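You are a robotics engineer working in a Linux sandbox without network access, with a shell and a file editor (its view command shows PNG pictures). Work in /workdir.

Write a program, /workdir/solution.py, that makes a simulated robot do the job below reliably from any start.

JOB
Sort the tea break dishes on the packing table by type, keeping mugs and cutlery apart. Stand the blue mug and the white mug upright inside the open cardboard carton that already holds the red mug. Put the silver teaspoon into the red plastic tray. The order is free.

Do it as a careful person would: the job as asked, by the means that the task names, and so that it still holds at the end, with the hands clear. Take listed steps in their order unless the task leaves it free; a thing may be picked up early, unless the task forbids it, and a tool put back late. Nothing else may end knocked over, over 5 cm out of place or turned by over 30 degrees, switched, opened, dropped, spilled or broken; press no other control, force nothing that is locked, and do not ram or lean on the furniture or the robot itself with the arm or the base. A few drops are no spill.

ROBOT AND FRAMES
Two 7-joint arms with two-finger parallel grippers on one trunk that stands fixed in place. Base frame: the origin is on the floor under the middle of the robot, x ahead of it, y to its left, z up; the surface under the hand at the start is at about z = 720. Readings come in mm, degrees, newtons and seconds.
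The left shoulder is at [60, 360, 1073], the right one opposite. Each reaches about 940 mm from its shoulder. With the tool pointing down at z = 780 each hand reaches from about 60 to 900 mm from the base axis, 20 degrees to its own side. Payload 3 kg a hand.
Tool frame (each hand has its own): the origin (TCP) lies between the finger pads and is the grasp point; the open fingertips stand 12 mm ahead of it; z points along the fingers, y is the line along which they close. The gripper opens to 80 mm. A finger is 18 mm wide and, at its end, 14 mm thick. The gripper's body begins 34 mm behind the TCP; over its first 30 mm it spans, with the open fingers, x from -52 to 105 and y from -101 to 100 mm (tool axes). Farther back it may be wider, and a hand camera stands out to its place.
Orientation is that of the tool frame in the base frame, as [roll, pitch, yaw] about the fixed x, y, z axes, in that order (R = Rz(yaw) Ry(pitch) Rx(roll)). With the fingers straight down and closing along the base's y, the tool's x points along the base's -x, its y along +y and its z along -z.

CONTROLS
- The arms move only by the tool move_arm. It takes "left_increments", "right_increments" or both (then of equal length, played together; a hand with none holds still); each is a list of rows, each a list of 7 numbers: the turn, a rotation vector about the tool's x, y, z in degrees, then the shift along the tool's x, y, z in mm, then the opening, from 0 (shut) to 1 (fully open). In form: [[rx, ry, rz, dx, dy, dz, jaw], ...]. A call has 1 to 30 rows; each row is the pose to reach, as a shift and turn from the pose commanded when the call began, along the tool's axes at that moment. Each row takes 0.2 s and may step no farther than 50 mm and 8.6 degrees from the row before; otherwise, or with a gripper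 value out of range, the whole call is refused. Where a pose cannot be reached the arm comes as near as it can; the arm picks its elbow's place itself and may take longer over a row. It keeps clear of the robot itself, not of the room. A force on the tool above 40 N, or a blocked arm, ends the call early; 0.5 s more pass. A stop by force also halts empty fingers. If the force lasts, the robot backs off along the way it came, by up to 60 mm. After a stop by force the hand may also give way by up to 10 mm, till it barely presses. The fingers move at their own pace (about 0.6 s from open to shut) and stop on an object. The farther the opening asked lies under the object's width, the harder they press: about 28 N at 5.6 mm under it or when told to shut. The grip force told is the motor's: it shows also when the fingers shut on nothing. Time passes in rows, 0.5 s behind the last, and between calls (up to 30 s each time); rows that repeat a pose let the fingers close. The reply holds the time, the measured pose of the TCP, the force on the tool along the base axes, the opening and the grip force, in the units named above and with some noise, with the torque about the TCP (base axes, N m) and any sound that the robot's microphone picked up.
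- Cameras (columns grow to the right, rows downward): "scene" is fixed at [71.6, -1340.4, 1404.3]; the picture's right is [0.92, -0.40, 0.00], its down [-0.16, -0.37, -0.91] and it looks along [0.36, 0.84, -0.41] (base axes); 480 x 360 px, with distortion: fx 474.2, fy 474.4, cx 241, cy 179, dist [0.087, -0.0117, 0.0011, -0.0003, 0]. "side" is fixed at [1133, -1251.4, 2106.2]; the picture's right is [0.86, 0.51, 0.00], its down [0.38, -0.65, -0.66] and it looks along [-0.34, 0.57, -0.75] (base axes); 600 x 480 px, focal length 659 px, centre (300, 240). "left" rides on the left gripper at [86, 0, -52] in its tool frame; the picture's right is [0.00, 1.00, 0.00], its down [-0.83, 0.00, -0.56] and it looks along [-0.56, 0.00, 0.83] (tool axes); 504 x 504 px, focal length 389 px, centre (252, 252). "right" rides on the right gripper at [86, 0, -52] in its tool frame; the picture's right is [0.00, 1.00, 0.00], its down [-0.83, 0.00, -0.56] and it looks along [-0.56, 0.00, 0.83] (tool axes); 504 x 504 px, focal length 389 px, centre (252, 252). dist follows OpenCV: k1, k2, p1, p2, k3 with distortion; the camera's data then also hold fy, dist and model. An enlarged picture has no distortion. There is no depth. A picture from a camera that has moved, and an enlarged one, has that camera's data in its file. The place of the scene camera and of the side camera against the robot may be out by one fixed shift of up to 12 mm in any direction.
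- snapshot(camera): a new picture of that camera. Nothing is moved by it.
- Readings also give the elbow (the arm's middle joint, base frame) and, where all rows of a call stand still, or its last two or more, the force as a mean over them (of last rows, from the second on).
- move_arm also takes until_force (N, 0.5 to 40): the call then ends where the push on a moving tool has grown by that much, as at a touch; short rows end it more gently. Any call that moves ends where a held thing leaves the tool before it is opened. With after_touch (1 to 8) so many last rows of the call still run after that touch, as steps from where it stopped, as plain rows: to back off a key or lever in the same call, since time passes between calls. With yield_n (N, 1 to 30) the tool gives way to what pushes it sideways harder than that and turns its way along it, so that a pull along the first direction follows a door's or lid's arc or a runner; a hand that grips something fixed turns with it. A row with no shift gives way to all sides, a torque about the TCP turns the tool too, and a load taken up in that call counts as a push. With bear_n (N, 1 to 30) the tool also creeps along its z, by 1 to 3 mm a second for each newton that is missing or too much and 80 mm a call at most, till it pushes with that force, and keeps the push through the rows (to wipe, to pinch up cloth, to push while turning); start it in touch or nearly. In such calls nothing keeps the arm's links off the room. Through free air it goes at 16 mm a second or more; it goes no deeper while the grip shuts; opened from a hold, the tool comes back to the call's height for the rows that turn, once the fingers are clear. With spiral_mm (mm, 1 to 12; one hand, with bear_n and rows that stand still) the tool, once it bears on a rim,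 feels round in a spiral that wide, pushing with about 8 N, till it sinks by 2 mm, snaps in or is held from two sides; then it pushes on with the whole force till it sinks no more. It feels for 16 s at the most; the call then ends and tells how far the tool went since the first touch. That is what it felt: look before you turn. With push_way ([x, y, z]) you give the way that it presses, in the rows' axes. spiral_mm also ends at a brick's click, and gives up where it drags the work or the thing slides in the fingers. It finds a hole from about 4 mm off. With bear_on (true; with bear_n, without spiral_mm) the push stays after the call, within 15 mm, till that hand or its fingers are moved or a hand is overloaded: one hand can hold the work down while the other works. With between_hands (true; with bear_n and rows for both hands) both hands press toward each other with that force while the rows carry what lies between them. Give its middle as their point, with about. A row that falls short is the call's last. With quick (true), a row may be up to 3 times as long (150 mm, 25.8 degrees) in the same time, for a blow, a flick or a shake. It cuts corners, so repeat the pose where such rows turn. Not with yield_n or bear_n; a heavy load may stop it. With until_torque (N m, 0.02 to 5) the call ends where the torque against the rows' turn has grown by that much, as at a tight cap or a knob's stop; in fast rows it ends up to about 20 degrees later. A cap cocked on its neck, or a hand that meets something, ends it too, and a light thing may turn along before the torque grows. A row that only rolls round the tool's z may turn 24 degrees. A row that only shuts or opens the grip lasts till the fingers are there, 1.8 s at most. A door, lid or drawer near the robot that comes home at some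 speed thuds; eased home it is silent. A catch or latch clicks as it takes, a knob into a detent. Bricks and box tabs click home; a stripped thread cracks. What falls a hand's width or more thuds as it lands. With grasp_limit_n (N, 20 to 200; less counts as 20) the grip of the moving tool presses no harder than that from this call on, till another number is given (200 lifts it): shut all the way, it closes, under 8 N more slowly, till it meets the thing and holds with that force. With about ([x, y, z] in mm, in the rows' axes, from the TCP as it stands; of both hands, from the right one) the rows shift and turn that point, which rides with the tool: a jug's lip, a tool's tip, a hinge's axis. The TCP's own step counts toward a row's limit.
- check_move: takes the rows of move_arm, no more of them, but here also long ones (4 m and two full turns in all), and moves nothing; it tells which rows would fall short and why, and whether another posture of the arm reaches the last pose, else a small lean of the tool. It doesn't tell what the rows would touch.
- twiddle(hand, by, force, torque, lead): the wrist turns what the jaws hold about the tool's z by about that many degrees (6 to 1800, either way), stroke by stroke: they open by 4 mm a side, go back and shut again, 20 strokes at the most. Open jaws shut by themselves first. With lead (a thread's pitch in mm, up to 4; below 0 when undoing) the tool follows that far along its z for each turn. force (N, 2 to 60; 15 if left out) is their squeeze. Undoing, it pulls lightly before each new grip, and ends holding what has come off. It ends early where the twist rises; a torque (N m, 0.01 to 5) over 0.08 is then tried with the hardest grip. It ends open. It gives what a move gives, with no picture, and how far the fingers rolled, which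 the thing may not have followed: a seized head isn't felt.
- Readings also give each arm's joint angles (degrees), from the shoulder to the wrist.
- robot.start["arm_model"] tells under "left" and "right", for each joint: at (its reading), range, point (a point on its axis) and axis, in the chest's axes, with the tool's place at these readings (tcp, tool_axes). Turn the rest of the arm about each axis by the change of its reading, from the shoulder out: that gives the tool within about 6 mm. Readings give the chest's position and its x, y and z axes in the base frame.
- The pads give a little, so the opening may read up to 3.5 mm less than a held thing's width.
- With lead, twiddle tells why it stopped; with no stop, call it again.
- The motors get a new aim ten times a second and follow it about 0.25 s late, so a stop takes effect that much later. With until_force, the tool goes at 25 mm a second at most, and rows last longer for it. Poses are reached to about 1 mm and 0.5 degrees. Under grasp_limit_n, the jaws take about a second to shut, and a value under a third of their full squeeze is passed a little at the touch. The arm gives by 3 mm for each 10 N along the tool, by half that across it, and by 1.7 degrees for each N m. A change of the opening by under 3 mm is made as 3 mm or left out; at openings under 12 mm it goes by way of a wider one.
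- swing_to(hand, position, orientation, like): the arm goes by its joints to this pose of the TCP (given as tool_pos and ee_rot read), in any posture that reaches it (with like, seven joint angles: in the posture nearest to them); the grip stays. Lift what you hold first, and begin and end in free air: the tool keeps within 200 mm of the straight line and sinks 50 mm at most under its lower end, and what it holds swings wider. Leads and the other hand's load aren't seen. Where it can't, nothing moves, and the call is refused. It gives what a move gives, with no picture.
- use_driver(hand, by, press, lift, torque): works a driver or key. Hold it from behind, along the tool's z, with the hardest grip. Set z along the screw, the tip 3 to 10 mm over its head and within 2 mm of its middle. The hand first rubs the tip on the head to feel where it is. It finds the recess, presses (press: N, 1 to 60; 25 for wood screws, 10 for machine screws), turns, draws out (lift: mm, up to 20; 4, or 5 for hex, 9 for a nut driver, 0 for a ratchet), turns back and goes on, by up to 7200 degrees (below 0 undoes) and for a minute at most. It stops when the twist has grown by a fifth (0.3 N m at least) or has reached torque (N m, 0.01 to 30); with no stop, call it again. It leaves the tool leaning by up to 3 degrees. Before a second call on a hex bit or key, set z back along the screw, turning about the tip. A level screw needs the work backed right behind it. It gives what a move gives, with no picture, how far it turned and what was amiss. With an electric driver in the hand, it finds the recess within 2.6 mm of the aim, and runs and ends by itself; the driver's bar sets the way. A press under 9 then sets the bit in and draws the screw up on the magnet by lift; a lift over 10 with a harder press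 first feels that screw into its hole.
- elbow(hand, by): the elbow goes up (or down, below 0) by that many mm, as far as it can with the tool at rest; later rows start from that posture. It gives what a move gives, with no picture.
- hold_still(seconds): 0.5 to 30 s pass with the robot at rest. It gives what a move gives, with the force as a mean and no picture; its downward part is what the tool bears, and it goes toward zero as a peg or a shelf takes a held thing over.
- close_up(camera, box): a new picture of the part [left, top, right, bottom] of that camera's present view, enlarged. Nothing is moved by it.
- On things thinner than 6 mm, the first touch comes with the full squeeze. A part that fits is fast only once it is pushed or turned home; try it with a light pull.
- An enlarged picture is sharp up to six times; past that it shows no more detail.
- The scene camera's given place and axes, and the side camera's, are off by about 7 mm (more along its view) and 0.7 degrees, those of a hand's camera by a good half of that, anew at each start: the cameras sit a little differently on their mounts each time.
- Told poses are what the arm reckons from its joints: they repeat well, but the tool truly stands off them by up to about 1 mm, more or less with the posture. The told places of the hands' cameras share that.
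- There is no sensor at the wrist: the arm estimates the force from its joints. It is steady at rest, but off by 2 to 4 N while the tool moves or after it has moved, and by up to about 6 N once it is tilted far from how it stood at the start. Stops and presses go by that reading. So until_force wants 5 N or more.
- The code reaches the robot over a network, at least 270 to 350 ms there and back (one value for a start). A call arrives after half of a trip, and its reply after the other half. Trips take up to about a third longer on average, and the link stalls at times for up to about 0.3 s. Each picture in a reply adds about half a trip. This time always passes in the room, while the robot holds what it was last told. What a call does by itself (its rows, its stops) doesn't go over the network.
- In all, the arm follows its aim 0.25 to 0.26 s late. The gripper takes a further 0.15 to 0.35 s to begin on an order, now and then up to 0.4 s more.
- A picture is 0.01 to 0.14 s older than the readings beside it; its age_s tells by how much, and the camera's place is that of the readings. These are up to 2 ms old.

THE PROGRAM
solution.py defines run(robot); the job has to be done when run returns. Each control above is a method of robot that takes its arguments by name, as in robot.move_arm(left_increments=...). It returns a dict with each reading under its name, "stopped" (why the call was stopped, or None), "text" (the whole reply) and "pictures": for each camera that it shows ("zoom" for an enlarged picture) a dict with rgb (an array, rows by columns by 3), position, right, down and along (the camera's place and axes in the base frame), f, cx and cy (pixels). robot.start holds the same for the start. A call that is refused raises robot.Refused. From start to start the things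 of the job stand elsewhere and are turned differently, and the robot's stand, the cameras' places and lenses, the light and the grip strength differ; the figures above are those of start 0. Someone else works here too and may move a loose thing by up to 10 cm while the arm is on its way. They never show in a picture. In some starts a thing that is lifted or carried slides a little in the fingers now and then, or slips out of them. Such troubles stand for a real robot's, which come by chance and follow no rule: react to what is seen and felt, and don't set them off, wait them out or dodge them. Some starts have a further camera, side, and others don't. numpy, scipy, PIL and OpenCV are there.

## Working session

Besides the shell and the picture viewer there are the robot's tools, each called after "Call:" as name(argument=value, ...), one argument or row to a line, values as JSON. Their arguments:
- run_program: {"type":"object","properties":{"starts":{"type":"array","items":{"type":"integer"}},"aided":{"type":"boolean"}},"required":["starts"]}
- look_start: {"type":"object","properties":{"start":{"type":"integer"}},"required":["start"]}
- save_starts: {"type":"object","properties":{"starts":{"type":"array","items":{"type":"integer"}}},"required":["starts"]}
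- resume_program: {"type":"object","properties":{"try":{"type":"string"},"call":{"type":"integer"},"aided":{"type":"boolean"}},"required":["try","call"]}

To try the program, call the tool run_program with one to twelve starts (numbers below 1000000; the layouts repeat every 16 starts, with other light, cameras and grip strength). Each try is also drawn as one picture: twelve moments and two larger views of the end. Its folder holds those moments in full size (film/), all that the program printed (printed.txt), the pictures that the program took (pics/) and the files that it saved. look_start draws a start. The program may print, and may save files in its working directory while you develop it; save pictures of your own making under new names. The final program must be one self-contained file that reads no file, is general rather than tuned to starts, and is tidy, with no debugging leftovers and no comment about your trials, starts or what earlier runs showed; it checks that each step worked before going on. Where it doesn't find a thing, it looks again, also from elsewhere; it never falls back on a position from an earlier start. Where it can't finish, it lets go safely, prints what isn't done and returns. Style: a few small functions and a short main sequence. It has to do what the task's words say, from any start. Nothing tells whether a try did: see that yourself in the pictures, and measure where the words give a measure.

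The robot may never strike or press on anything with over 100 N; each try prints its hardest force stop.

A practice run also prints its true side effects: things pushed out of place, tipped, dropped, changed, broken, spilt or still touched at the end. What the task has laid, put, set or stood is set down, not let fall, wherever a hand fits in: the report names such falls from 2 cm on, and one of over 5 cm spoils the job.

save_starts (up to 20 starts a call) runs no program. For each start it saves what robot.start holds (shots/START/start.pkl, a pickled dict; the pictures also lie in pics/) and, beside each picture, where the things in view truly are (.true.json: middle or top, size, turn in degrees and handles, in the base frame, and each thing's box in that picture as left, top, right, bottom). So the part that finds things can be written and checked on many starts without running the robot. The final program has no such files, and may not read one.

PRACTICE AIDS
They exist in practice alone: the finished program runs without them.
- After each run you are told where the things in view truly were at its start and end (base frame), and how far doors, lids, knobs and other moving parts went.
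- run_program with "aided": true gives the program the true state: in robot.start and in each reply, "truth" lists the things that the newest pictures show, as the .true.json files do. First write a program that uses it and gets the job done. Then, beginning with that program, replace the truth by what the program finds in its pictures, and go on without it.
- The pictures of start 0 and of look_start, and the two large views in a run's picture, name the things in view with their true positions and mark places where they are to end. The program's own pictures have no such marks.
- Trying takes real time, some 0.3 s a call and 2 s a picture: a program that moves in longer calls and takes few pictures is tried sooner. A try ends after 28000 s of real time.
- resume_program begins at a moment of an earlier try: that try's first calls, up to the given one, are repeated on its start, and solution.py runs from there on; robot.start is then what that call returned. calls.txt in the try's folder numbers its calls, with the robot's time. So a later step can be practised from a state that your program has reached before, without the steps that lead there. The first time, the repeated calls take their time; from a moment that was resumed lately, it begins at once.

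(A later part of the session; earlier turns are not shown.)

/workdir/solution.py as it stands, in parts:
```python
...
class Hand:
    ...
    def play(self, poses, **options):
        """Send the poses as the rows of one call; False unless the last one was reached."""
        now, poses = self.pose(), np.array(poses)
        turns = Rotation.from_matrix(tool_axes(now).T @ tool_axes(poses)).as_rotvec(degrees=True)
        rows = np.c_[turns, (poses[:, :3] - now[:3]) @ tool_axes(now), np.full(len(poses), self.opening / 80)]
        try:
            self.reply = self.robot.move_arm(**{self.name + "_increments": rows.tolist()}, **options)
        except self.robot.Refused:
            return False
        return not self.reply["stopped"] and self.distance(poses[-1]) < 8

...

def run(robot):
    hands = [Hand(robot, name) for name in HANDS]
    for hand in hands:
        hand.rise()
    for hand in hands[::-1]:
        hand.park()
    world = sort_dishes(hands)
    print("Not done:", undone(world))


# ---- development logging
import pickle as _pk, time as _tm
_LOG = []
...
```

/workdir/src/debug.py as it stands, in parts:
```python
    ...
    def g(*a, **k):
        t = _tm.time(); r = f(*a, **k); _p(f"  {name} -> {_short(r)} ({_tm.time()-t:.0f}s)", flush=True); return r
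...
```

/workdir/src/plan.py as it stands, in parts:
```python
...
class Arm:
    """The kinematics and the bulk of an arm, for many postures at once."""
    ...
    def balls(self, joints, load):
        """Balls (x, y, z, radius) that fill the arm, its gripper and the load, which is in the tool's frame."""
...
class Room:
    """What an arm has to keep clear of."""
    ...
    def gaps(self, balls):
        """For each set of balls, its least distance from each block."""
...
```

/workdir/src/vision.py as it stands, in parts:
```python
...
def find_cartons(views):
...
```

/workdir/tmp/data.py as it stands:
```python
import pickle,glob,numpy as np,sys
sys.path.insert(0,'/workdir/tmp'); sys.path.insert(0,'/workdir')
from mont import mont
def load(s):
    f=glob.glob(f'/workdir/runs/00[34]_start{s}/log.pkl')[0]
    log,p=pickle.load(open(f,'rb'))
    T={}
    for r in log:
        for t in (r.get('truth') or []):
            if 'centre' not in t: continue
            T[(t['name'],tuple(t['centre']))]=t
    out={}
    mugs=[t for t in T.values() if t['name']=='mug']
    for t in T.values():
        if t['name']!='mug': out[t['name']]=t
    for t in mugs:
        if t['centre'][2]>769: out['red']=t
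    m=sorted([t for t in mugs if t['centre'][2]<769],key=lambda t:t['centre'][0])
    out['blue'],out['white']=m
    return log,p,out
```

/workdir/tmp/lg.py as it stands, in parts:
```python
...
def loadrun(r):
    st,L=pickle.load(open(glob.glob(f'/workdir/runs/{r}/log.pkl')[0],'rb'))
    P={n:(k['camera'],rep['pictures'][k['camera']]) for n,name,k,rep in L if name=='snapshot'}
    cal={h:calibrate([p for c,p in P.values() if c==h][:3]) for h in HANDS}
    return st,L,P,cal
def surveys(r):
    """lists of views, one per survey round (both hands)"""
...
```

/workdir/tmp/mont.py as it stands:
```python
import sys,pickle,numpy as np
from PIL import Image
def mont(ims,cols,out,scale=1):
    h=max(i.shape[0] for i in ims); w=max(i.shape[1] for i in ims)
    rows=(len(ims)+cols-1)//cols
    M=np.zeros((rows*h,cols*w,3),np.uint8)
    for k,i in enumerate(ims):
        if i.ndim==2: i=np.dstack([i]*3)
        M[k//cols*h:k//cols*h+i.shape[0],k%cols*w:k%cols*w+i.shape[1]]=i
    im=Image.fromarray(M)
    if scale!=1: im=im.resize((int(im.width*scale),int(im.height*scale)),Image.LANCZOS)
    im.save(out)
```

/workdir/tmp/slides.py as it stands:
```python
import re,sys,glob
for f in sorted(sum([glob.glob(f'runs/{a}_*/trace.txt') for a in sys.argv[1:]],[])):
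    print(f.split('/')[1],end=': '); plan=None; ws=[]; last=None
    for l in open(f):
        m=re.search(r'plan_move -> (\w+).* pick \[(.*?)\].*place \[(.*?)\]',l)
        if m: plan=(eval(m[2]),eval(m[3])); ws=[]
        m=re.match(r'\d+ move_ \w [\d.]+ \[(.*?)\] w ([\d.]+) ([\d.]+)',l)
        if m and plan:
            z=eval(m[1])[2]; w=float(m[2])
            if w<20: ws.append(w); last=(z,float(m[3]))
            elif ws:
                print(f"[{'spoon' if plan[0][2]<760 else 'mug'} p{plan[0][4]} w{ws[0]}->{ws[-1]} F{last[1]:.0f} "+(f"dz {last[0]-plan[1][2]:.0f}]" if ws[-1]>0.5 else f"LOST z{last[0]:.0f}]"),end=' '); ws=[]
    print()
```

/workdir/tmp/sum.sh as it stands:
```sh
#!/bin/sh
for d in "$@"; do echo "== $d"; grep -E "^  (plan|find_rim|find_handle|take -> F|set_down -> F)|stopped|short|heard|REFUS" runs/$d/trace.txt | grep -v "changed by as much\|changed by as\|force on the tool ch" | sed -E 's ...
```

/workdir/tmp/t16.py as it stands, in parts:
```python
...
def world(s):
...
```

Call:
run_program(
  starts=[16,17,18,19,20,21,22,23,24,25,26,27],
)

```text
start 16: the program ran to its end; ended at 309 s after 118 calls; force stops 0; side effects: none; picture: runs/013_start16/film.png
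truly, at the start (base frame, mm): mug middle [392.0, -235.0, 767.0], turned -36.0 degrees; open carton top [570.0, 308.0, 724.0], turned -98.0 degrees; mug middle [615.0, -240.0, 767.0], turned -27.0 degrees; teaspoon middle [562.0, 6.0, 727.0], turned 45.0 degrees; reject tray top [563.0, -469.0, 724.0], turned 57.0 degrees; wide carton second end flap middle [533.0, 47.0, 941.0], turned to 135.3 degrees (shut 0.0, open 120.0); wide carton first long flap middle [383.0, 334.0, 957.0], turned to 120.1 degrees (shut 0.0, open 120.0); shallow carton first long flap middle [780.0, -353.0, 897.0], turned to 160.6 degrees (shut 0.0, open 120.0); reject tray middle [563.0, -469.0, 755.0], turned 57.0 degrees; wide carton middle [570.0, 308.0, 805.0], turned -98.0 degrees
truly, at the end (base frame, mm): mug middle [565.0, 325.0, 771.0], turned 101.0 degrees; open carton top [570.0, 308.0, 724.0], turned -98.0 degrees; mug middle [607.0, 196.0, 771.0], turned -26.0 degrees; teaspoon middle [564.0, -467.0, 731.0], turned 57.0 degrees; reject tray top [563.0, -469.0, 724.0], turned 57.0 degrees
truly, parts that move: wide carton second end flap turns from 0 (shut) to 120 (open) degrees: 135.3 at the start, 135.3 to 135.3 on the way, 135.3 at the end; wide carton first long flap turns from 0 (shut) to 120 (open) degrees: 120.1 at the start, 120.1 to 120.2 on the way, 120.2 at the end; shallow carton first long flap turns from 0 (shut) to 120 (open) degrees: 160.6 at the start, 160.6 to 160.6 on the way, 160.6 at the end; wide carton second long flap turns from 0 (shut) to 120 (open) degrees: 170.7 at the start, 170.7 to 170.8 on the way, 170.8 at the end; wide carton first end flap turns from 0 (shut) to 120 (open) degrees: 135.3 at the start, 135.3 to 135.3 on the way, 135.3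 at the end
Not done: []

start 17: the program ran to its end; ended at 385 s after 143 calls; force stops 0; side effects: none; picture: runs/013_start17/film.png
truly, at the start (base frame, mm): mug middle [461.0, -44.0, 767.0], turned 156.0 degrees; open carton top [570.0, 395.0, 724.0], turned -98.0 degrees; mug middle [608.0, -120.0, 767.0], turned 0.0 degrees; teaspoon middle [350.0, 85.0, 727.0], turned -90.0 degrees; reject tray top [400.0, -456.0, 724.0], turned 125.0 degrees; wide carton second end flap middle [533.0, 133.0, 941.0], turned to 135.3 degrees (shut 0.0, open 120.0); wide carton second long flap middle [791.0, 364.0, 904.0], turned to 170.7 degrees (shut 0.0, open 120.0); wide carton middle [570.0, 395.0, 805.0], turned -98.0 degrees; shallow carton first long flap middle [780.0, -266.0, 897.0], turned to 160.6 degrees (shut 0.0, open 120.0); wide carton first long flap middle [383.0, 421.0, 957.0], turned to 120.1 degrees (shut 0.0, open 120.0); mug middle [636.0, 489.0, 771.0], turned -90.0 degrees; reject tray middle [400.0, -456.0, 755.0], turned 125.0 degrees; wide carton first end flap middle [607.0, 656.0, 941.0], turned to 135.3 degrees (shut 0.0, open 120.0)
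truly, at the end (base frame, mm): mug middle [550.0, 380.0, 771.0], turned -158.0 degrees; open carton top [570.0, 395.0, 724.0], turned -98.0 degrees; mug middle [600.0, 279.0, 771.0], turned 4.0 degrees; teaspoon middle [386.0, -454.0, 731.0], turned -9.0 degrees; reject tray top [400.0, -456.0, 724.0], turned 125.0 degrees; wide carton first end flap middle [607.0, 656.0, 941.0], turned to 135.3 degrees (shut 0.0, open 120.0)
truly, parts that move: wide carton second end flap turns from 0 (shut) to 120 (open) degrees: 135.3 at the start, 135.3 to 135.3 on the way, 135.3 at the end; wide carton second long flap turns from 0 (shut) to 120 (open) degrees: 170.7 at the start, 170.7 to 170.8 on the way, 170.8 at the end; shallow carton first long flap turns from 0 (shut) to 120 (open) degrees: 160.6 at the start, 160.6 to 160.6 on the way, 160.6 at the end; wide carton first long flap turns from 0 (shut) to 120 (open) degrees: 120.1 at the start, 120.1 to 120.2 on the way, 120.2 at the end; wide carton first end flap turns from 0 (shut) to 120 (open) degrees: 135.3 at the start, 135.3 to 135.3 on the way, 135.3 at the end
Not done: []

start 18: the program ran to its end; ended at 383 s after 147 calls; force stops 0; side effects: none; picture: runs/013_start18/film.png
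truly, at the start (base frame, mm): mug middle [353.0, -196.0, 767.0], turned 20.0 degrees; open carton top [647.0, 280.0, 724.0], turned -98.0 degrees; mug middle [567.0, -66.0, 767.0], turned -117.0 degrees; teaspoon middle [400.0, -87.0, 727.0], turned 170.0 degrees; reject tray top [494.0, -623.0, 724.0], turned 74.0 degrees; wide carton second end flap middle [610.0, 18.0, 941.0], turned to 135.3 degrees (shut 0.0, open 120.0); wide carton first long flap middle [460.0, 306.0, 957.0], turned to 120.1 degrees (shut 0.0, open 120.0); reject tray middle [494.0, -623.0, 755.0], turned 74.0 degrees; shallow carton first long flap middle [857.0, -381.0, 897.0], turned to 160.6 degrees (shut 0.0, open 120.0); wide carton middle [647.0, 280.0, 805.0], turned -98.0 degrees
truly, at the end (base frame, mm): mug middle [642.0, 294.0, 771.0], turned 107.0 degrees; mug middle [679.0, 130.0, 771.0], turned -36.0 degrees; teaspoon middle [491.0, -626.0, 731.0], turned 28.0 degrees; reject tray top [494.0, -623.0, 724.0], turned 74.0 degrees
truly, parts that move: wide carton second end flap turns from 0 (shut) to 120 (open) degrees: 135.3 at the start, 135.3 to 135.3 on the way, 135.3 at the end; wide carton first long flap turns from 0 (shut) to 120 (open) degrees: 120.1 at the start, 120.1 to 120.2 on the way, 120.2 at the end; shallow carton first long flap turns from 0 (shut) to 120 (open) degrees: 160.6 at the start, 160.6 to 160.6 on the way, 160.6 at the end; wide carton second long flap turns from 0 (shut) to 120 (open) degrees: 170.7 at the start, 170.7 to 170.8 on the way, 170.8 at the end; wide carton first end flap turns from 0 (shut) to 120 (open) degrees: 135.3 at the start, 135.3 to 135.3 on the way, 135.3 at the end
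Not done: []

start 19: the program ran to its end; ended at 378 s after 144 calls; force stops 0; side effects: none; picture: runs/013_start19/film.png
truly, at the start (base frame, mm): mug middle [294.0, -232.0, 767.0], turned -121.0 degrees; mug middle [549.0, -116.0, 767.0], turned -58.0 degrees; teaspoon middle [418.0, -176.0, 727.0], turned -118.0 degrees; reject tray top [537.0, -421.0, 724.0], turned -85.0 degrees; wide carton second end flap middle [483.0, -21.0, 941.0], turned to 135.3 degrees (shut 0.0, open 120.0); wide carton second long flap middle [741.0, 210.0, 904.0], turned to 170.7 degrees (shut 0.0, open 120.0); reject tray middle [537.0, -421.0, 755.0], turned -85.0 degrees; shallow carton first long flap middle [730.0, -420.0, 897.0], turned to 160.6 degrees (shut 0.0, open 120.0); wide carton middle [520.0, 241.0, 805.0], turned -98.0 degrees; wide carton first long flap middle [333.0, 267.0, 957.0], turned to 120.1 degrees (shut 0.0, open 120.0); mug middle [586.0, 335.0, 771.0], turned -90.0 degrees; shallow carton first end flap middle [973.0, -175.0, 905.0], turned to 150.4 degrees (shut 0.0, open 120.0)
truly, at the end (base frame, mm): mug middle [549.0, 182.0, 771.0], turned -102.0 degrees; open carton top [520.0, 241.0, 724.0], turned -98.0 degrees; mug middle [449.0, 244.0, 771.0], turned 13.0 degrees; teaspoon middle [531.0, -418.0, 731.0], turned -55.0 degrees; reject tray top [537.0, -421.0, 724.0], turned -85.0 degrees
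truly, parts that move: wide carton second end flap turns from 0 (shut) to 120 (open) degrees: 135.3 at the start, 135.3 to 135.3 on the way, 135.3 at the end; wide carton second long flap turns from 0 (shut) to 120 (open) degrees: 170.7 at the start, 170.7 to 170.8 on the way, 170.8 at the end; shallow carton first long flap turns from 0 (shut) to 120 (open) degrees: 160.6 at the start, 160.6 to 160.6 on the way, 160.6 at the end; wide carton first long flap turns from 0 (shut) to 120 (open) degrees: 120.1 at the start, 120.1 to 120.2 on the way, 120.2 at the end; shallow carton first end flap turns from 0 (shut) to 120 (open) degrees: 150.4 at the start, 150.4 to 150.4 on the way, 150.4 at the end; wide carton first end flap turns from 0 (shut) to 120 (open) degrees: 135.3 at the start, 135.3 to 135.3 on the way, 135.3 at the end
Not done: []

start 20: the program ran to its end; ended at 378 s after 147 calls; force stops 0; side effects: none; picture: runs/013_start20/film.png
truly, at the start (base frame, mm): mug middle [362.0, -108.0, 767.0], turned 1.0 degrees; open carton top [520.0, 440.0, 724.0], turned -98.0 degrees; mug middle [470.0, 31.0, 767.0], turned -159.0 degrees; teaspoon middle [300.0, 130.0, 727.0], turned -90.0 degrees; reject tray top [540.0, -464.0, 724.0], turned 34.0 degrees; wide carton second end flap middle [483.0, 179.0, 941.0], turned to 135.3 degrees (shut 0.0, open 120.0); shallow carton first long flap middle [730.0, -221.0, 897.0], turned to 160.6 degrees (shut 0.0, open 120.0); wide carton second long flap middle [741.0, 409.0, 904.0], turned to 170.7 degrees (shut 0.0, open 120.0); wide carton middle [520.0, 440.0, 805.0], turned -98.0 degrees; wide carton first long flap middle [333.0, 466.0, 957.0], turned to 120.1 degrees (shut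 0.0, open 120.0); reject tray middle [540.0, -464.0, 755.0], turned 34.0 degrees; mug middle [586.0, 534.0, 771.0], turned -90.0 degrees; shallow carton second end flap middle [927.0, -504.0, 905.0], turned to 150.4 degrees (shut 0.0, open 120.0)
truly, at the end (base frame, mm): mug middle [516.0, 453.0, 771.0], turned 111.0 degrees; open carton top [520.0, 440.0, 724.0], turned -98.0 degrees; mug middle [454.0, 338.0, 771.0], turned -161.0 degrees; teaspoon middle [540.0, -458.0, 731.0], turned -101.0 degrees; reject tray top [540.0, -464.0, 724.0], turned 34.0 degrees; wide carton first end flap middle [557.0, 701.0, 941.0], turned to 135.3 degrees (shut 0.0, open 120.0)
truly, parts that move: wide carton second end flap turns from 0 (shut) to 120 (open) degrees: 135.3 at the start, 135.3 to 135.3 on the way, 135.3 at the end; shallow carton first long flap turns from 0 (shut) to 120 (open) degrees: 160.6 at the start, 160.6 to 160.6 on the way, 160.6 at the end; wide carton second long flap turns from 0 (shut) to 120 (open) degrees: 170.7 at the start, 170.7 to 170.7 on the way, 170.7 at the end; wide carton first long flap turns from 0 (shut) to 120 (open) degrees: 120.1 at the start, 120.1 to 120.1 on the way, 120.1 at the end; shallow carton second end flap turns from 0 (shut) to 120 (open) degrees: 150.4 at the start, 150.4 to 150.4 on the way, 150.4 at the end; wide carton first end flap turns from 0 (shut) to 120 (open) degrees: 135.3 at the start, 135.3 to 135.3 on the way, 135.3 at the end
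Not done: []

start 21: the program ran to its end; ended at 526 s after 198 calls; force stops 0; side effects: none; picture: runs/013_start21/film.png
truly, at the start (base frame, mm): mug middle [407.0, -37.0, 767.0], turned 96.0 degrees; open carton top [520.0, 292.0, 724.0], turned -98.0 degrees; mug middle [515.0, -230.0, 767.0], turned 134.0 degrees; teaspoon middle [310.0, -110.0, 727.0], turned 94.0 degrees; reject tray top [359.0, -475.0, 724.0], turned -1.0 degrees; wide carton second end flap middle [483.0, 31.0, 941.0], turned to 135.3 degrees (shut 0.0, open 120.0); shallow carton first long flap middle [730.0, -369.0, 897.0], turned to 160.6 degrees (shut 0.0, open 120.0); reject tray middle [359.0, -475.0, 755.0], turned -1.0 degrees; wide carton first long flap middle [333.0, 318.0, 957.0], turned to 120.1 degrees (shut 0.0, open 120.0); wide carton middle [520.0, 292.0, 805.0], turned -98.0 degrees; wide carton second long flap middle [741.0, 261.0, 904.0], turned to 170.7 degrees (shut 0.0, open 120.0)
truly, at the end (base frame, mm): mug middle [459.0, 244.0, 771.0], turned 145.0 degrees; open carton top [520.0, 292.0, 724.0], turned -98.0 degrees; mug middle [509.0, 331.0, 771.0], turned -169.0 degrees; teaspoon middle [352.0, -473.0, 731.0], turned -32.0 degrees; reject tray top [359.0, -475.0, 724.0], turned -1.0 degrees; wide carton first end flap middle [557.0, 553.0, 941.0], turned to 135.3 degrees (shut 0.0, open 120.0)
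truly, parts that move: wide carton second end flap turns from 0 (shut) to 120 (open) degrees: 135.3 at the start, 135.3 to 135.3 on the way, 135.3 at the end; shallow carton first long flap turns from 0 (shut) to 120 (open) degrees: 160.6 at the start, 160.6 to 160.6 on the way, 160.6 at the end; wide carton first long flap turns from 0 (shut) to 120 (open) degrees: 120.1 at the start, 120.1 to 120.2 on the way, 120.2 at the end; wide carton second long flap turns from 0 (shut) to 120 (open) degrees: 170.7 at the start, 170.7 to 170.8 on the way, 170.8 at the end; wide carton first end flap turns from 0 (shut) to 120 (open) degrees: 135.3 at the start, 135.3 to 135.3 on the way, 135.3 at the end; shallow carton first end flap turns from 0 (shut) to 120 (open) degrees: 150.4 at the start, 150.4 to 150.4 on the way, 150.4 at the end
Not done: []

start 22: the program ran to its end; ended at 304 s after 118 calls; force stops 0; side effects: none; picture: runs/013_start22/film.png
truly, at the start (base frame, mm): mug middle [408.0, -26.0, 767.0], turned 1.0 degrees; open carton top [620.0, 458.0, 724.0], turned -98.0 degrees; mug middle [553.0, -5.0, 767.0], turned -6.0 degrees; teaspoon middle [400.0, 148.0, 727.0], turned -90.0 degrees; reject tray top [493.0, -335.0, 724.0], turned 33.0 degrees; wide carton second end flap middle [583.0, 196.0, 941.0], turned to 135.3 degrees (shut 0.0, open 120.0); wide carton first long flap middle [433.0, 484.0, 957.0], turned to 120.1 degrees (shut 0.0, open 120.0); shallow carton first long flap middle [830.0, -203.0, 897.0], turned to 160.6 degrees (shut 0.0, open 120.0); reject tray middle [493.0, -335.0, 755.0], turned 33.0 degrees; wide carton middle [620.0, 458.0, 805.0], turned -98.0 degrees; wide carton second long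 flap middle [841.0, 427.0, 904.0], turned to 170.7 degrees (shut 0.0, open 120.0); mug middle [686.0, 552.0, 771.0], turned -90.0 degrees; wide carton first end flap middle [657.0, 719.0, 941.0], turned to 135.3 degrees (shut 0.0, open 120.0)
truly, at the end (base frame, mm): mug middle [615.0, 471.0, 771.0], turned 111.0 degrees; open carton top [620.0, 458.0, 724.0], turned -98.0 degrees; mug middle [660.0, 353.0, 771.0], turned 14.0 degrees; teaspoon middle [494.0, -334.0, 731.0], turned -12.0 degrees; reject tray top [493.0, -335.0, 724.0], turned 33.0 degrees; wide carton first long flap middle [433.0, 484.0, 957.0], turned to 120.2 degrees (shut 0.0, open 120.0); wide carton first end flap middle [657.0, 719.0, 941.0], turned to 135.3 degrees (shut 0.0, open 120.0)
truly, parts that move: wide carton second end flap turns from 0 (shut) to 120 (open) degrees: 135.3 at the start, 135.3 to 135.3 on the way, 135.3 at the end; wide carton first long flap turns from 0 (shut) to 120 (open) degrees: 120.1 at the start, 120.1 to 120.2 on the way, 120.2 at the end; shallow carton first long flap turns from 0 (shut) to 120 (open) degrees: 160.6 at the start, 160.6 to 160.6 on the way, 160.6 at the end; wide carton second long flap turns from 0 (shut) to 120 (open) degrees: 170.7 at the start, 170.7 to 170.8 on the way, 170.8 at the end; wide carton first end flap turns from 0 (shut) to 120 (open) degrees: 135.3 at the start, 135.3 to 135.3 on the way, 135.3 at the end
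Not done: []

start 23: the program ran to its end; ended at 303 s after 118 calls; force stops 0; side effects: none; picture: runs/013_start23/film.png
truly, at the start (base frame, mm): mug middle [330.0, -247.0, 767.0], turned -168.0 degrees; open carton top [570.0, 217.0, 724.0], turned -98.0 degrees; mug middle [508.0, -281.0, 767.0], turned -132.0 degrees; teaspoon middle [501.0, -130.0, 727.0], turned -156.0 degrees; reject tray top [615.0, -503.0, 724.0], turned 3.0 degrees; wide carton second end flap middle [533.0, -44.0, 941.0], turned to 135.3 degrees (shut 0.0, open 120.0); wide carton first long flap middle [383.0, 243.0, 957.0], turned to 120.1 degrees (shut 0.0, open 120.0); reject tray middle [615.0, -503.0, 755.0], turned 3.0 degrees; wide carton middle [570.0, 217.0, 805.0], turned -98.0 degrees; shallow carton first long flap middle [780.0, -444.0, 897.0], turned to 160.6 degrees (shut 0.0, open 120.0); wide carton second long flap middle [791.0, 186.0, 904.0], turned to 170.7 degrees (shut 0.0, open 120.0)
truly, at the end (base frame, mm): mug middle [555.0, 208.0, 771.0], turned -147.0 degrees; open carton top [570.0, 217.0, 724.0], turned -98.0 degrees; mug middle [543.0, 110.0, 771.0], turned -145.0 degrees; teaspoon middle [617.0, -501.0, 731.0], turned 140.0 degrees; reject tray top [615.0, -503.0, 724.0], turned 3.0 degrees
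truly, parts that move: wide carton second end flap turns from 0 (shut) to 120 (open) degrees: 135.3 at the start, 135.3 to 135.3 on the way, 135.3 at the end; wide carton first long flap turns from 0 (shut) to 120 (open) degrees: 120.1 at the start, 120.1 to 120.2 on the way, 120.2 at the end; shallow carton first long flap turns from 0 (shut) to 120 (open) degrees: 160.6 at the start, 160.6 to 160.6 on the way, 160.6 at the end; wide carton second long flap turns from 0 (shut) to 120 (open) degrees: 170.7 at the start, 170.7 to 170.8 on the way, 170.8 at the end; wide carton first end flap turns from 0 (shut) to 120 (open) degrees: 135.3 at the start, 135.3 to 135.3 on the way, 135.3 at the end; shallow carton second end flap turns from 0 (shut) to 120 (open) degrees: 150.4 at the start, 150.4 to 150.4 on the way, 150.4 at the end
Not done: []

start 24: the program ran to its end; ended at 443 s after 166 calls; force stops 0; side effects: none; picture: runs/013_start24/film.png
truly, at the start (base frame, mm): mug middle [509.0, 37.0, 767.0], turned 155.0 degrees; open carton top [620.0, 433.0, 724.0], turned -98.0 degrees; mug middle [675.0, -18.0, 767.0], turned -56.0 degrees; teaspoon middle [400.0, 123.0, 727.0], turned -90.0 degrees; reject tray top [671.0, -287.0, 724.0], turned -107.0 degrees; wide carton second end flap middle [583.0, 171.0, 941.0], turned to 135.3 degrees (shut 0.0, open 120.0); wide carton first long flap middle [433.0, 459.0, 957.0], turned to 120.1 degrees (shut 0.0, open 120.0); shallow carton first long flap middle [830.0, -228.0, 897.0], turned to 160.6 degrees (shut 0.0, open 120.0); wide carton middle [620.0, 433.0, 805.0], turned -98.0 degrees; reject tray middle [671.0, -287.0, 755.0], turned -107.0 degrees; wide carton second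 long flap middle [841.0, 402.0, 904.0], turned to 170.7 degrees (shut 0.0, open 120.0); mug middle [686.0, 527.0, 771.0], turned -90.0 degrees
truly, at the end (base frame, mm): mug middle [597.0, 427.0, 771.0], turned -174.0 degrees; open carton top [620.0, 433.0, 724.0], turned -98.0 degrees; mug middle [621.0, 317.0, 771.0], turned -154.0 degrees; teaspoon middle [681.0, -287.0, 731.0], turned -153.0 degrees; reject tray top [671.0, -287.0, 724.0], turned -107.0 degrees; wide carton first end flap middle [657.0, 694.0, 941.0], turned to 135.3 degrees (shut 0.0, open 120.0)
truly, parts that move: wide carton second end flap turns from 0 (shut) to 120 (open) degrees: 135.3 at the start, 135.3 to 135.3 on the way, 135.3 at the end; wide carton first long flap turns from 0 (shut) to 120 (open) degrees: 120.1 at the start, 120.1 to 120.2 on the way, 120.2 at the end; shallow carton first long flap turns from 0 (shut) to 120 (open) degrees: 160.6 at the start, 160.6 to 160.6 on the way, 160.6 at the end; wide carton second long flap turns from 0 (shut) to 120 (open) degrees: 170.7 at the start, 170.7 to 170.8 on the way, 170.8 at the end; wide carton first end flap turns from 0 (shut) to 120 (open) degrees: 135.3 at the start, 135.3 to 135.3 on the way, 135.3 at the end; shallow carton first end flap turns from 0 (shut) to 120 (open) degrees: 150.4 at the start, 150.4 to 150.4 on the way, 150.4 at the end
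Not done: []

start 25: the program ran to its end; ended at 305 s after 119 calls; force stops 0; side effects: none; picture: runs/013_start25/film.png
truly, at the start (base frame, mm): mug middle [384.0, 8.0, 767.0], turned 109.0 degrees; open carton top [570.0, 481.0, 724.0], turned -98.0 degrees; mug middle [538.0, 41.0, 767.0], turned -114.0 degrees; teaspoon middle [350.0, 171.0, 727.0], turned -90.0 degrees; reject tray top [548.0, -452.0, 724.0], turned -34.0 degrees; wide carton second end flap middle [533.0, 219.0, 941.0], turned to 135.3 degrees (shut 0.0, open 120.0); shallow carton first long flap middle [780.0, -180.0, 897.0], turned to 160.6 degrees (shut 0.0, open 120.0); wide carton second long flap middle [791.0, 450.0, 904.0], turned to 170.7 degrees (shut 0.0, open 120.0); wide carton first long flap middle [383.0, 507.0, 957.0], turned to 120.1 degrees (shut 0.0, open 120.0); wide carton middle [570.0, 481.0, 805.0], turned -98.0 degrees; mug middle [636.0, 575.0, 771.0], turned -90.0 degrees; wide carton first end flap middle [607.0, 742.0, 941.0], turned to 135.3 degrees (shut 0.0, open 120.0); reject tray middle [548.0, -452.0, 755.0], turned -34.0 degrees; shallow carton middle [1000.0, -199.0, 795.0], turned -95.0 degrees; shallow carton first end flap middle [1023.0, 65.0, 905.0], turned to 150.4 degrees (shut 0.0, open 120.0)
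truly, at the end (base frame, mm): mug middle [563.0, 494.0, 771.0], turned 112.0 degrees; open carton top [570.0, 481.0, 724.0], turned -98.0 degrees; mug middle [528.0, 338.0, 771.0], turned -39.0 degrees; teaspoon middle [547.0, -446.0, 731.0], turned -80.0 degrees; reject tray top [548.0, -452.0, 724.0], turned -34.0 degrees; wide carton first end flap middle [607.0, 742.0, 941.0], turned to 135.3 degrees (shut 0.0, open 120.0); wide carton first long flap middle [383.0, 507.0, 957.0], turned to 120.2 degrees (shut 0.0, open 120.0)
truly, parts that move: wide carton second end flap turns from 0 (shut) to 120 (open) degrees: 135.3 at the start, 135.3 to 135.3 on the way, 135.3 at the end; shallow carton first long flap turns from 0 (shut) to 120 (open) degrees: 160.6 at the start, 160.6 to 160.6 on the way, 160.6 at the end; wide carton second long flap turns from 0 (shut) to 120 (open) degrees: 170.7 at the start, 170.7 to 170.8 on the way, 170.8 at the end; wide carton first long flap turns from 0 (shut) to 120 (open) degrees: 120.1 at the start, 120.1 to 120.2 on the way, 120.2 at the end; wide carton first end flap turns from 0 (shut) to 120 (open) degrees: 135.3 at the start, 135.3 to 135.3 on the way, 135.3 at the end; shallow carton first end flap turns from 0 (shut) to 120 (open) degrees: 150.4 at the start, 150.4 to 150.4 on the way, 150.4 at the end; shallow carton second end flap turns from 0 (shut) to 120 (open) degrees: 150.4 at the start, 150.4 to 150.4 on the way, 150.4 at the end
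Not done: []

start 26: the program ran to its end; ended at 508 s after 191 calls; force stops 0; side effects: none; picture: runs/013_start26/film.png
truly, at the start (base frame, mm): mug middle [335.0, -356.0, 767.0], turned 9.0 degrees; open carton top [520.0, 237.0, 724.0], turned -98.0 degrees; mug middle [530.0, -88.0, 767.0], turned 99.0 degrees; teaspoon middle [375.0, -106.0, 727.0], turned 38.0 degrees; reject tray top [321.0, -655.0, 724.0], turned -6.0 degrees; wide carton second end flap middle [483.0, -24.0, 941.0], turned to 135.3 degrees (shut 0.0, open 120.0); reject tray middle [321.0, -655.0, 755.0], turned -6.0 degrees; shallow carton first long flap middle [730.0, -424.0, 897.0], turned to 160.6 degrees (shut 0.0, open 120.0); wide carton second long flap middle [741.0, 206.0, 904.0], turned to 170.7 degrees (shut 0.0, open 120.0); wide carton middle [520.0, 237.0, 805.0], turned -98.0 degrees; wide carton first long flap middle [333.0, 263.0, 957.0], turned to 120.1 degrees (shut 0.0, open 120.0)
truly, at the end (base frame, mm): mug middle [557.0, 178.0, 771.0], turned 48.0 degrees; open carton top [520.0, 237.0, 724.0], turned -98.0 degrees; mug middle [471.0, 285.0, 771.0], turned 145.0 degrees; teaspoon middle [317.0, -656.0, 731.0], turned -49.0 degrees; reject tray top [321.0, -655.0, 724.0], turned -6.0 degrees
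truly, parts that move: wide carton second end flap turns from 0 (shut) to 120 (open) degrees: 135.3 at the start, 131.2 to 135.3 on the way, 131.2 at the end; shallow carton first long flap turns from 0 (shut) to 120 (open) degrees: 160.6 at the start, 160.6 to 160.6 on the way, 160.6 at the end; wide carton second long flap turns from 0 (shut) to 120 (open) degrees: 170.7 at the start, 170.7 to 170.8 on the way, 170.8 at the end; wide carton first long flap turns from 0 (shut) to 120 (open) degrees: 120.1 at the start, 120.1 to 120.2 on the way, 120.2 at the end; wide carton first end flap turns from 0 (shut) to 120 (open) degrees: 135.3 at the start, 135.3 to 135.3 on the way, 135.3 at the end; shallow carton first end flap turns from 0 (shut) to 120 (open) degrees: 150.4 at the start, 150.4 to 150.4 on the way, 150.4 at the end
Not done: []

start 27: the program ran to its end; ended at 385 s after 147 calls; force stops 0; side effects: none; picture: runs/013_start27/film.png
truly, at the start (base frame, mm): mug middle [504.0, -263.0, 767.0], turned -179.0 degrees; open carton top [635.0, 280.0, 724.0], turned -98.0 degrees; mug middle [691.0, -51.0, 767.0], turned 6.0 degrees; teaspoon middle [342.0, -57.0, 727.0], turned 85.0 degrees; reject tray top [632.0, -591.0, 724.0], turned -121.0 degrees; wide carton second end flap middle [598.0, 19.0, 941.0], turned to 135.3 degrees (shut 0.0, open 120.0); wide carton second long flap middle [856.0, 249.0, 904.0], turned to 170.7 degrees (shut 0.0, open 120.0); wide carton middle [635.0, 280.0, 805.0], turned -98.0 degrees; wide carton first long flap middle [448.0, 306.0, 957.0], turned to 120.1 degrees (shut 0.0, open 120.0); mug middle [701.0, 374.0, 771.0], turned -90.0 degrees; shallow carton first long flap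 middle [845.0, -381.0, 897.0], turned to 160.6 degrees (shut 0.0, open 120.0); reject tray middle [632.0, -591.0, 755.0], turned -121.0 degrees; wide carton first end flap middle [672.0, 541.0, 941.0], turned to 135.3 degrees (shut 0.0, open 120.0)
truly, at the end (base frame, mm): mug middle [647.0, 213.0, 771.0], turned 171.0 degrees; open carton top [635.0, 280.0, 724.0], turned -98.0 degrees; mug middle [592.0, 350.0, 771.0], turned -172.0 degrees; teaspoon middle [633.0, -566.0, 731.0], turned 104.0 degrees; reject tray top [632.0, -591.0, 724.0], turned -121.0 degrees
truly, parts that move: wide carton second end flap turns from 0 (shut) to 120 (open) degrees: 135.3 at the start, 135.3 to 135.3 on the way, 135.3 at the end; wide carton second long flap turns from 0 (shut) to 120 (open) degrees: 170.7 at the start, 170.7 to 170.8 on the way, 170.8 at the end; wide carton first long flap turns from 0 (shut) to 120 (open) degrees: 120.1 at the start, 120.1 to 120.2 on the way, 120.2 at the end; shallow carton first long flap turns from 0 (shut) to 120 (open) degrees: 160.6 at the start, 160.6 to 160.6 on the way, 160.6 at the end; wide carton first end flap turns from 0 (shut) to 120 (open) degrees: 135.3 at the start, 135.3 to 135.3 on the way, 135.3 at the end; shallow carton first end flap turns from 0 (shut) to 120 (open) degrees: 150.4 at the start, 150.4 to 150.4 on the way, 150.4 at the end; shallow carton second end flap turns from 0 (shut) to 120 (open) degrees: 150.4 at the start, 150.4 to 150.4 on the way, 150.4 at the end
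Not done: []
```

```bash
cd /workdir; cp solution.py tmp/sol_013.py; python tmp/slides.py 013; tmp/sum.sh 013_start26 013_start21 013_start24 013_start17 013_start18 | cut -c1-130 | sed 's/  plan_move -> //; s/  find_[a-z]* ->/  seen/'; grep -c REFUSED runs/013*/trace.txt | tr '\n' ' '
```

```text
013_start16: [mug p0 w6.0->4.6 F26 dz 5] [mug p0 w5.4->4.4 F25 dz 2] [spoon p-10 w8.2->8.0 F25 dz 1] 
013_start17: [mug p0 w4.8->4.3 F29 dz 16] [mug p0 w5.8->5.8 F29 dz 1] [mug p0 w5.3->4.3 F29 dz 20] [spoon p-20 w5.8->5.5 F29 dz -0] 
013_start18: [mug p0 w5.6->5.6 F41 dz 3] [mug p-20 w6.0->6.0 F41 dz 1] [mug p0 w5.6->5.6 F41 dz 2] [spoon p10 w6.0->6.0 F41 dz -0] 
013_start19: [mug p0 w5.7->5.7 F29 dz 2] [mug p30 w5.7->5.4 F29 dz 8] [mug p10 w5.4->4.2 F29 dz 14] [spoon p0 w6.0->5.7 F29 dz 0] 
013_start20: [mug p0 w5.8->5.8 F44 dz 2] [mug p0 w5.8->5.8 F44 dz 1] [mug p0 w5.8->5.8 F44 dz 2] [spoon p-20 w5.8->5.8 F44 dz -0] 
013_start21: [mug p-10 w6.1->5.6 F27 dz 3] [mug p0 w5.8->4.3 F26 dz 26] [spoon p10 w6.3->0.0 F21 LOST z754] [spoon p0 w5.9->5.9 F26 dz -0] [spoon p20 w5.8->0.0 F20 LOST z791] [spoon p20 w5.9->5.6 F26 dz 3] 
013_start22: [mug p0 w5.9->5.9 F39 dz 2] [mug p0 w5.2->5.2 F38 dz 1] [spoon p-20 w6.2->6.0 F39 dz 0] 
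013_start23: [mug p0 w6.0->5.9 F24 dz 1] [mug p0 w6.0->5.9 F24 dz 2] [spoon p-10 w5.3->5.2 F24 dz 0] 
013_start24: [mug p20 w5.8->5.8 F36 dz 2] [mug p0 w5.8->5.8 F36 dz 1] [mug p0 w4.3->4.3 F36 dz 2] [spoon p-20 w5.8->5.8 F36 dz 0] 
013_start25: [mug p0 w6.0->5.8 F24 dz 2] [mug p0 w4.8->4.8 F24 dz 2] [spoon p-20 w6.1->6.1 F24 dz -0] 
013_start26: [mug p0 w4.8->4.3 F22 dz 18] [mug p10 w5.6->5.0 F22 dz 14] [spoon p30 w7.0->7.0 F22 dz -0] [spoon p10 w6.0->0.0 F18 LOST z792] [spoon p10 w6.0->5.9 F22 dz 0] 
013_start27: [mug p0 w5.2->5.2 F27 dz 1] [mug p-40 w6.4->6.2 F27 dz 1] [mug p0 w5.6->5.6 F26 dz 1] [spoon p0 w6.8->6.8 F27 dz -0] 
== 013_start26
left cost 37 way 5 pick [329, -326, 786, 159, 0, 0] place [516, 182, 790, 292, 0, 0]
  seen blue[288, -276]@9
  take -> False
left cost 15 way 5 pick [304, -243, 786, -21, 0, 0] place [532, 197, 790, 22, 0, 0]
  seen blue[291, -275]@9
right cost 97 way 5 pick [538, -142, 791, 192, 10, 0] place [518, 260, 795, 247, 10, 0]
  seen white[536, -108]@102
left cost 126 way 2 pick [350, -126, 736, 222, 30, 0] place [365, -252, 736, 165, 30, 0]
  seen spoon[372, -106]@-138
right cost 60 way 3 pick [388, -260, 734, 342, 10, 0] place [311, -648, 738, 310, 10, 0]
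  seen spoon[402, -265]@162
143 move_ r 389.9 [397.3, -263.8, 792.2] w 0.0 18.0 stopped in row 3 (right hand): the held thing left the tool; the commanded 
right cost 59 way 3 pick [391, -260, 734, 342, 10, 0] place [311, -648, 738, 310, 10, 0]
  seen spoon[405, -265]@162
== 013_start21
right cost 47 way 5 pick [437, -67, 791, 426, -10, 0] place [505, 246, 795, 472, -10, 0]
  seen blue[406, -58]@96
left cost 52 way 5 pick [532, -205, 786, 345, 0, 0] place [502, 359, 790, 397, 0, 0]
  seen white[525, -241]@135
left cost 96 way 2 pick [306, -130, 734, 276, 10, 0] place [358, -218, 734, 270, 10, 0]
  seen spoon[309, -99]@-84
96 move_ l 264.6 [357.0, -218.7, 754.0] w 0.0 20.6 stopped in row 5 (left hand): the held thing left the tool; the commanded p
left cost 84 way 2 pick [332, -184, 733, 276, 0, 0] place [356, -221, 733, 270, 0, 0]
  seen spoon[334, -169]@-84
right cost 61 way 3 pick [354, -217, 735, 450, 20, 0] place [342, -466, 739, 329, 20, 0]
  seen spoon[357, -202]@-90
150 move_ r 405.7 [354.3, -196.8, 790.8] w 0.0 20.4 stopped in row 3 (right hand): the held thing left the tool; the commanded 
right cost 59 way 3 pick [355, -214, 735, 444, 20, 0] place [342, -466, 739, 329, 20, 0]
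  seen spoon[362, -200]@-96
== 013_start24
left cost 27 way 5 pick [503, -1, 791, 321, 10, 0] place [628, 397, 795, 382, 10, 0]
  seen None
  take -> False
right cost 138 way 2 pick [517, 82, 795, 306, 20, 0] place [508, -74, 795, 300, 20, 0]
  seen blue[548, 106]@156
left cost 12 way 5 pick [531, -92, 786, 348, 0, 0] place [629, 398, 790, 382, 0, 0]
  seen blue[538, -55]@153
left cost 76 way 5 pick [648, -37, 786, 693, 0, 0] place [609, 347, 790, 592, 0, 0]
  seen white[662, -4]@-57
right cost 114 way 3 pick [399, 131, 735, 90, -20, 0] place [689, -283, 739, 28, -20, 0]
  seen spoon[401, 116]@90
== 013_start17
left cost 14 way 5 pick [461, -89, 786, 336, 0, 0] place [578, 355, 790, 382, 0, 0]
  seen blue[478, -52]@156
left cost 79 way 2 pick [553, -122, 786, 270, 0, 0] place [523, -158, 786, 270, 0, 0]
  seen white[586, -117]@0
left cost 88 way 5 pick [521, -156, 786, 261, 0, 0] place [551, 289, 790, 262, 0, 0]
  seen white[554, -155]@6
right cost 105 way 3 pick [348, 89, 735, 90, -20, 0] place [387, -455, 739, 170, -20, 0]
  seen spoon[351, 74]@90
== 013_start18
left cost 10 way 5 pick [302, -215, 786, 291, 0, 0] place [661, 246, 790, 382, 0, 0]
  seen blue[338, -204]@21
right cost 112 way 2 pick [597, -81, 795, 393, -20, 0] place [605, -324, 795, 405, -20, 0]
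  seen white[569, -58]@-117
right cost 77 way 5 pick [585, -261, 786, 537, 0, 0] place [638, 162, 790, 592, 0, 0]
  seen white[584, -300]@-93
right cost 52 way 3 pick [411, -87, 734, 534, 10, 0] place [482, -631, 738, 388, 10, 0]
  seen spoon[396, -88]@-6
runs/013_start16/trace.txt:0 runs/013_start17/trace.txt:0 runs/013_start18/trace.txt:0 runs/013_start19/trace.txt:0 runs/013_start20/trace.txt:0 runs/013_start21/trace.txt:0 runs/013_start22/trace.txt:0 runs/013_start23/trace.txt:0 runs/013_start24/trace.txt:0 runs/013_start25/trace.txt:0 runs/013_start26/trace.txt:0 runs/013_start27/trace.txt:0 
```

```bash
cd /workdir; cat > tmp/slides2.py <<'EOF'
import re,sys,glob
for f in sorted(sum([glob.glob(f'runs/{a}_*/trace.txt') for a in sys.argv[1:]],[])):
    plan=None; ws=[]
    for l in open(f):
        m=re.search(r'plan_move -> (\w+).* pick \[(.*?)\].*place \[(.*?)\]',l)
        if m: plan=(eval(m[2]),eval(m[3])); ws=[]
        m=re.match(r'\d+ move_ \w ([\d.]+) \[(.*?)\] w ([\d.]+) ([\d.]+)',l)
        if m and plan:
            z=eval(m[2])[2]; w=float(m[3])
            if w<20: ws.append((float(m[1]),z,w))
            elif ws:
                dz=ws[-1][1]-plan[1][2]
                if plan[0][2]>760 and dz>5: print(f.split('/')[1],f'dz{dz:.0f}',' '.join(f"{z:.0f}:{w}" for t,z,w in ws))
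                ws=[]
EOF
python tmp/slides2.py 011 012 013
```

```text
011_start12 dz10 787:5.9 845:5.9 896:5.7 1140:5.7 1139:5.7 990:5.7 889:5.7 850:5.7 802:5.7 800:5.7
011_start12 dz11 786:5.1 846:4.4 896:4.4 1140:4.4 1142:4.4 990:4.4 890:4.4 850:4.2 802:4.2 801:4.4
011_start14 dz14 801:5.7 819:5.5 820:5.3 814:5.3
012_start10 dz8 787:5.0 845:5.0 896:5.0 1139:4.3 1140:4.3 1140:4.3 990:4.3 893:4.3 850:4.3 802:4.3 798:4.3
012_start10 dz8 790:6.1 850:5.9 899:5.9 1140:5.9 1140:5.9 994:5.9 895:5.9 855:5.9 805:5.9 802:5.9
012_start11 dz12 787:4.6 843:13.7 898:4.3 1140:4.3 1139:4.3 990:4.3 894:4.3 850:4.3 802:4.3 802:4.3
012_start4 dz13 787:5.4 805:5.4 805:5.4 799:5.4
012_start5 dz8 787:4.8 804:4.8 808:4.6 794:4.6
013_start16 dz5 786:6.0 845:5.8 897:5.8 1140:5.8 1142:4.6 1140:4.6 991:4.6 893:4.6 850:4.6 800:4.6 795:4.6
013_start17 dz16 787:4.8 843:5.8 897:4.6 1141:4.6 1140:4.3 990:4.3 894:4.3 850:4.3 806:4.3
013_start17 dz20 787:5.3 844:4.6 896:4.3 1140:4.3 1139:4.3 990:4.3 890:4.3 850:4.3 810:4.3
013_start19 dz8 800:5.7 820:5.7 819:5.4 808:5.4
013_start19 dz14 790:5.4 850:5.1 898:5.1 1140:4.8 1139:4.2 995:4.2 898:4.2 854:4.2 809:4.2
013_start21 dz26 787:5.8 844:5.0 897:4.7 1139:4.7 1141:4.5 1140:4.3 990:4.3 890:4.3 850:4.3 816:4.3
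013_start26 dz18 786:4.8 845:4.8 897:4.8 1140:4.4 1138:4.3 990:4.3 893:4.3 850:4.3 808:4.3
013_start26 dz14 791:5.6 849:5.6 900:4.9 1139:4.9 1142:4.9 995:4.9 898:4.9 855:4.9 809:4.9 809:5.0
```

```bash
cd /workdir; cat > tmp/t23.py <<'EOF'
from lg import *
r=sys.argv[1]
for sel,views in surveys(r):
    c=[c for c in find_cartons(views) if c.place[1]>0][0]
    print(sel[0],c.place.round(),np.degrees(c.yaw).round(1),np.round(c.size),np.degrees(c.flaps).round(1))
EOF
python tmp/t23.py 013_start26; sed -n '/^7[0-9] /p;/^8[0-6] /p;/^10[2-9] /p;/^11[0-6] /p' runs/013_start26/trace.txt | grep -v snap | cut -c1-110; grep plan_move runs/013_start26/trace.txt | sed -n 3,4p
```

```text
6 [517. 235. 720.] 82.1 [415. 293. 176.] [42.5 57.4 42.3 11.8]
27 [517. 236. 720.] 82.1 [415. 293. 176.] [42.4 57.4 42.4 11.9]
60 [517. 236. 720.] 82.1 [415. 293. 176.] [42.4 57.4 42.1 11.6]
94 [517. 235. 720.] 82.1 [414. 293. 177.] [42.4 57.4 46.5 11.6]
122 [517. 236. 720.] 82.1 [415. 293. 177.] [42.5 57.4 46.5 11.6]
148 [517. 236. 720.] 82.1 [415. 293. 177.] [42.4 57.3 46.6 11.7]
179 [517. 236. 720.] 82.1 [414. 293. 177.] [42.3 57.4 46.6 11.6]
70 move_ r 186.2 [430.2, -398.8, 1401.0] w 80.0 0.1 F [0.1, 1.8, 1.0] 
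72 swing r 189.4 [400.3, -758.8, 1300.4] w 80.0 0.1 F [1.0, 0.3, 0.9] 
73 move_ r 201.6 [400.7, -759.8, 1300.1] w 40.0 0.0 F [0.3, 0.9, 1.5] 
74 swing r 205.7 [519.8, -230.4, 1139.5] w 40.0 0.1 F [1.6, 0.1, -0.2] 
75 move_ r 209.5 [527.9, -144.2, 850.0] w 40.0 0.0 F [0.0, 0.0, 1.6] 
77 move_ r 211.1 [533.4, -146.0, 850.4] w 40.0 0.1 F [0.1, 1.0, -0.7] 
78 move_ r 215.9 [541.1, -144.5, 803.1] w 40.0 0.1 F [2.1, 0.6, 1.7] 
79 move_ r 217.8 [543.9, -144.5, 790.4] w 40.0 0.1 F [2.1, 1.8, 1.3] 
80 move_ r 219.7 [543.9, -144.4, 790.7] w 5.6 21.6 F [2.1, 1.7, 1.8] 
81 move_ r 221.2 [527.5, -144.7, 848.7] w 5.6 20.1 F [1.2, 0.0, -2.9] 
82 move_ r 223.0 [519.5, -230.9, 900.4] w 4.9 21.7 F [1.0, 2.2, -3.8] 
83 move_ r 226.0 [519.6, -231.7, 1138.8] w 4.9 22.0 F [2.0, 0.4, -2.2] 
84 move_ r 230.8 [519.4, 259.9, 1141.8] w 4.9 21.9 F [1.1, 1.2, -0.8] 
85 move_ r 232.9 [516.5, 261.1, 994.8] w 4.9 22.1 F [0.6, 1.7, -1.0] 
86 move_ r 237.7 [517.0, 260.2, 898.0] w 4.9 21.7 F [0.0, 0.1, -1.0] 
102 move_ r 276.2 [529.8, -329.2, 1329.8] w 80.0 0.0 F [-1.2, 0.3, 0.8] 
104 move_ r 279.4 [430.7, -400.3, 1400.1] w 80.0 0.1 F [-1.4, 0.9, 0.1] 
106 swing r 281.8 [398.8, -759.6, 1300.6] w 80.0 0.1 F [0.5, 1.4, -1.7] 
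107 move_ l 297.2 [399.8, 759.8, 1299.4] w 40.0 0.0 F [-0.8, 0.0, -1.0] 
108 swing l 301.9 [348.6, -163.1, 1140.5] w 40.0 0.0 F [-0.5, -0.5, -0.6] 
109 move_ l 305.6 [327.4, -147.9, 787.5] w 40.0 0.1 F [-0.1, 0.0, 0.4] 
111 move_ l 307.1 [327.6, -145.6, 787.0] w 40.0 0.1 F [0.1, 0.0, -0.7] 
112 move_ l 312.0 [345.6, -129.7, 744.3] w 40.0 0.1 F [-0.3, -0.4, -1.4] 
113 move_ l 313.6 [350.2, -125.8, 735.8] w 40.0 0.1 F [-0.9, -0.1, -1.3] 
114 move_ l 315.5 [350.1, -125.8, 735.9] w 7.0 21.8 F [-0.8, -0.3, -1.2] 
115 move_ l 316.6 [350.1, -126.4, 755.2] w 7.0 21.7 F [0.0, -1.4, -0.9] 
116 move_ l 319.3 [363.4, -252.6, 755.7] w 7.0 22.3 F [0.2, 0.6, -1.9] 
  plan_move -> right cost 97 way 5 pick [538, -142, 791, 192, 10, 0] hov [520, -231, 899, 192, 10, 0] place [518, 260, 795, 247, 10, 0] (4s)
  plan_move -> left cost 126 way 2 pick [350, -126, 736, 222, 30, 0] hov [349, -163, 831, 222, 30, 0] place [365, -252, 736, 165, 30, 0] (11s)
```

```bash
cd /workdir; cat > tmp/t24.py <<'EOF'
from t16 import *
st,L,P,cal=loadrun('013_start26'); H,W=world(10); A=Arm(st,'right')
est=[c for c in find_cartons(surveys('013_start26')[2][1]) if c.place[1]>0][0]
print(W['carton'])
prev=None
for n,name,k,rep in L:
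    if 74<=n<=84 and name!='snapshot':
        q=np.radians(rep['right_joint angles'])
        if prev is not None:
            Q=np.linspace(prev,q,12); B=A.balls(Q,np.zeros((1,1,4)))
            out=[]
            for c in (W['carton'],est):
                R=Room([c]); g=np.array([R.gaps(B[:,i:i+1])[:,3+4+2] for i in range(B.shape[1])]); i,j=np.unravel_index(g.argmin(),g.shape)
                out+=[round(float(g.min()),1),int(i),B[j,i].round()]
            print(n,*out)
        prev=q
EOF
python tmp/t24.py; python tmp/lg.py 2 1 013_start26:76
```

```text
Thing(name='carton', place=array([520., 237., 720.]), yaw=np.float64(1.4311699866353502), size=(420, 300, 172), flaps=(np.float64(0.767944870877505), np.float64(1.0471975511965976), np.float64(0.767944870877505), np.float64(0.17453292519943295)))
75 -11.3 23 [519. -87. 979.  23.] -12.0 23 [519. -87. 979.  23.]
77 12.0 23 [497. -67. 930.  23.] 12.8 23 [497. -67. 930.  23.]
78 13.4 23 [502. -68. 928.  23.] 14.2 23 [502. -68. 928.  23.]
79 17.6 34 [ 509. -153.  997.   50.] 17.8 34 [ 509. -153.  997.   50.]
80 17.2 34 [ 509. -152.  998.   50.] 17.4 34 [ 509. -152.  998.   50.]
81 14.0 23 [497. -67. 927.  23.] 14.8 23 [497. -67. 927.  23.]
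82 14.0 23 [497. -67. 927.  23.] 14.8 23 [497. -67. 927.  23.]
83 49.5 23 [ 496. -156.  997.   23.] 49.7 23 [ 496. -156.  997.   23.]
84 149.5 46 [ 539. -110. 1156.   10.] 150.9 46 [ 539. -110. 1156.   10.]
```

```bash
cd /workdir; python - <<'EOF'
import sys; sys.path.insert(0,'tmp')
from lg import *
st,L,P,cal=loadrun('013_start26')
calls=[(n,k) for n,name,k,rep in L if 75<=n<=84 and name=='move_arm']
open('solution.py','w').write('CALLS='+repr(calls)+'''
def run(robot):
    from PIL import Image
    import numpy as np
    ims=[]
    for n,k in CALLS:
        r=robot.move_arm(**k)
        s=robot.snapshot(camera='scene')
        print(n,r['right_tool_pos'],[ (t.get('turned_to') or t) for t in s.get('truth',[]) if 'second end' in t['name'] and 'wide' in t['name']])
        if n in (75,78,81): ims.append(robot.close_up(camera='scene',box=[170,0,330,160])['pictures']['zoom']['rgb'])
    Image.fromarray(np.hstack(ims)).save('zoom.png')
''')
EOF
grep -n -E "^ *7[3-6]\b" runs/013_start26/calls.txt | cut -c1-120
```

```text
73:73 201.6 s move_arm
74:74 205.7 s swing_to
75:75 209.5 s move_arm
76:76 209.9 s snapshot
```

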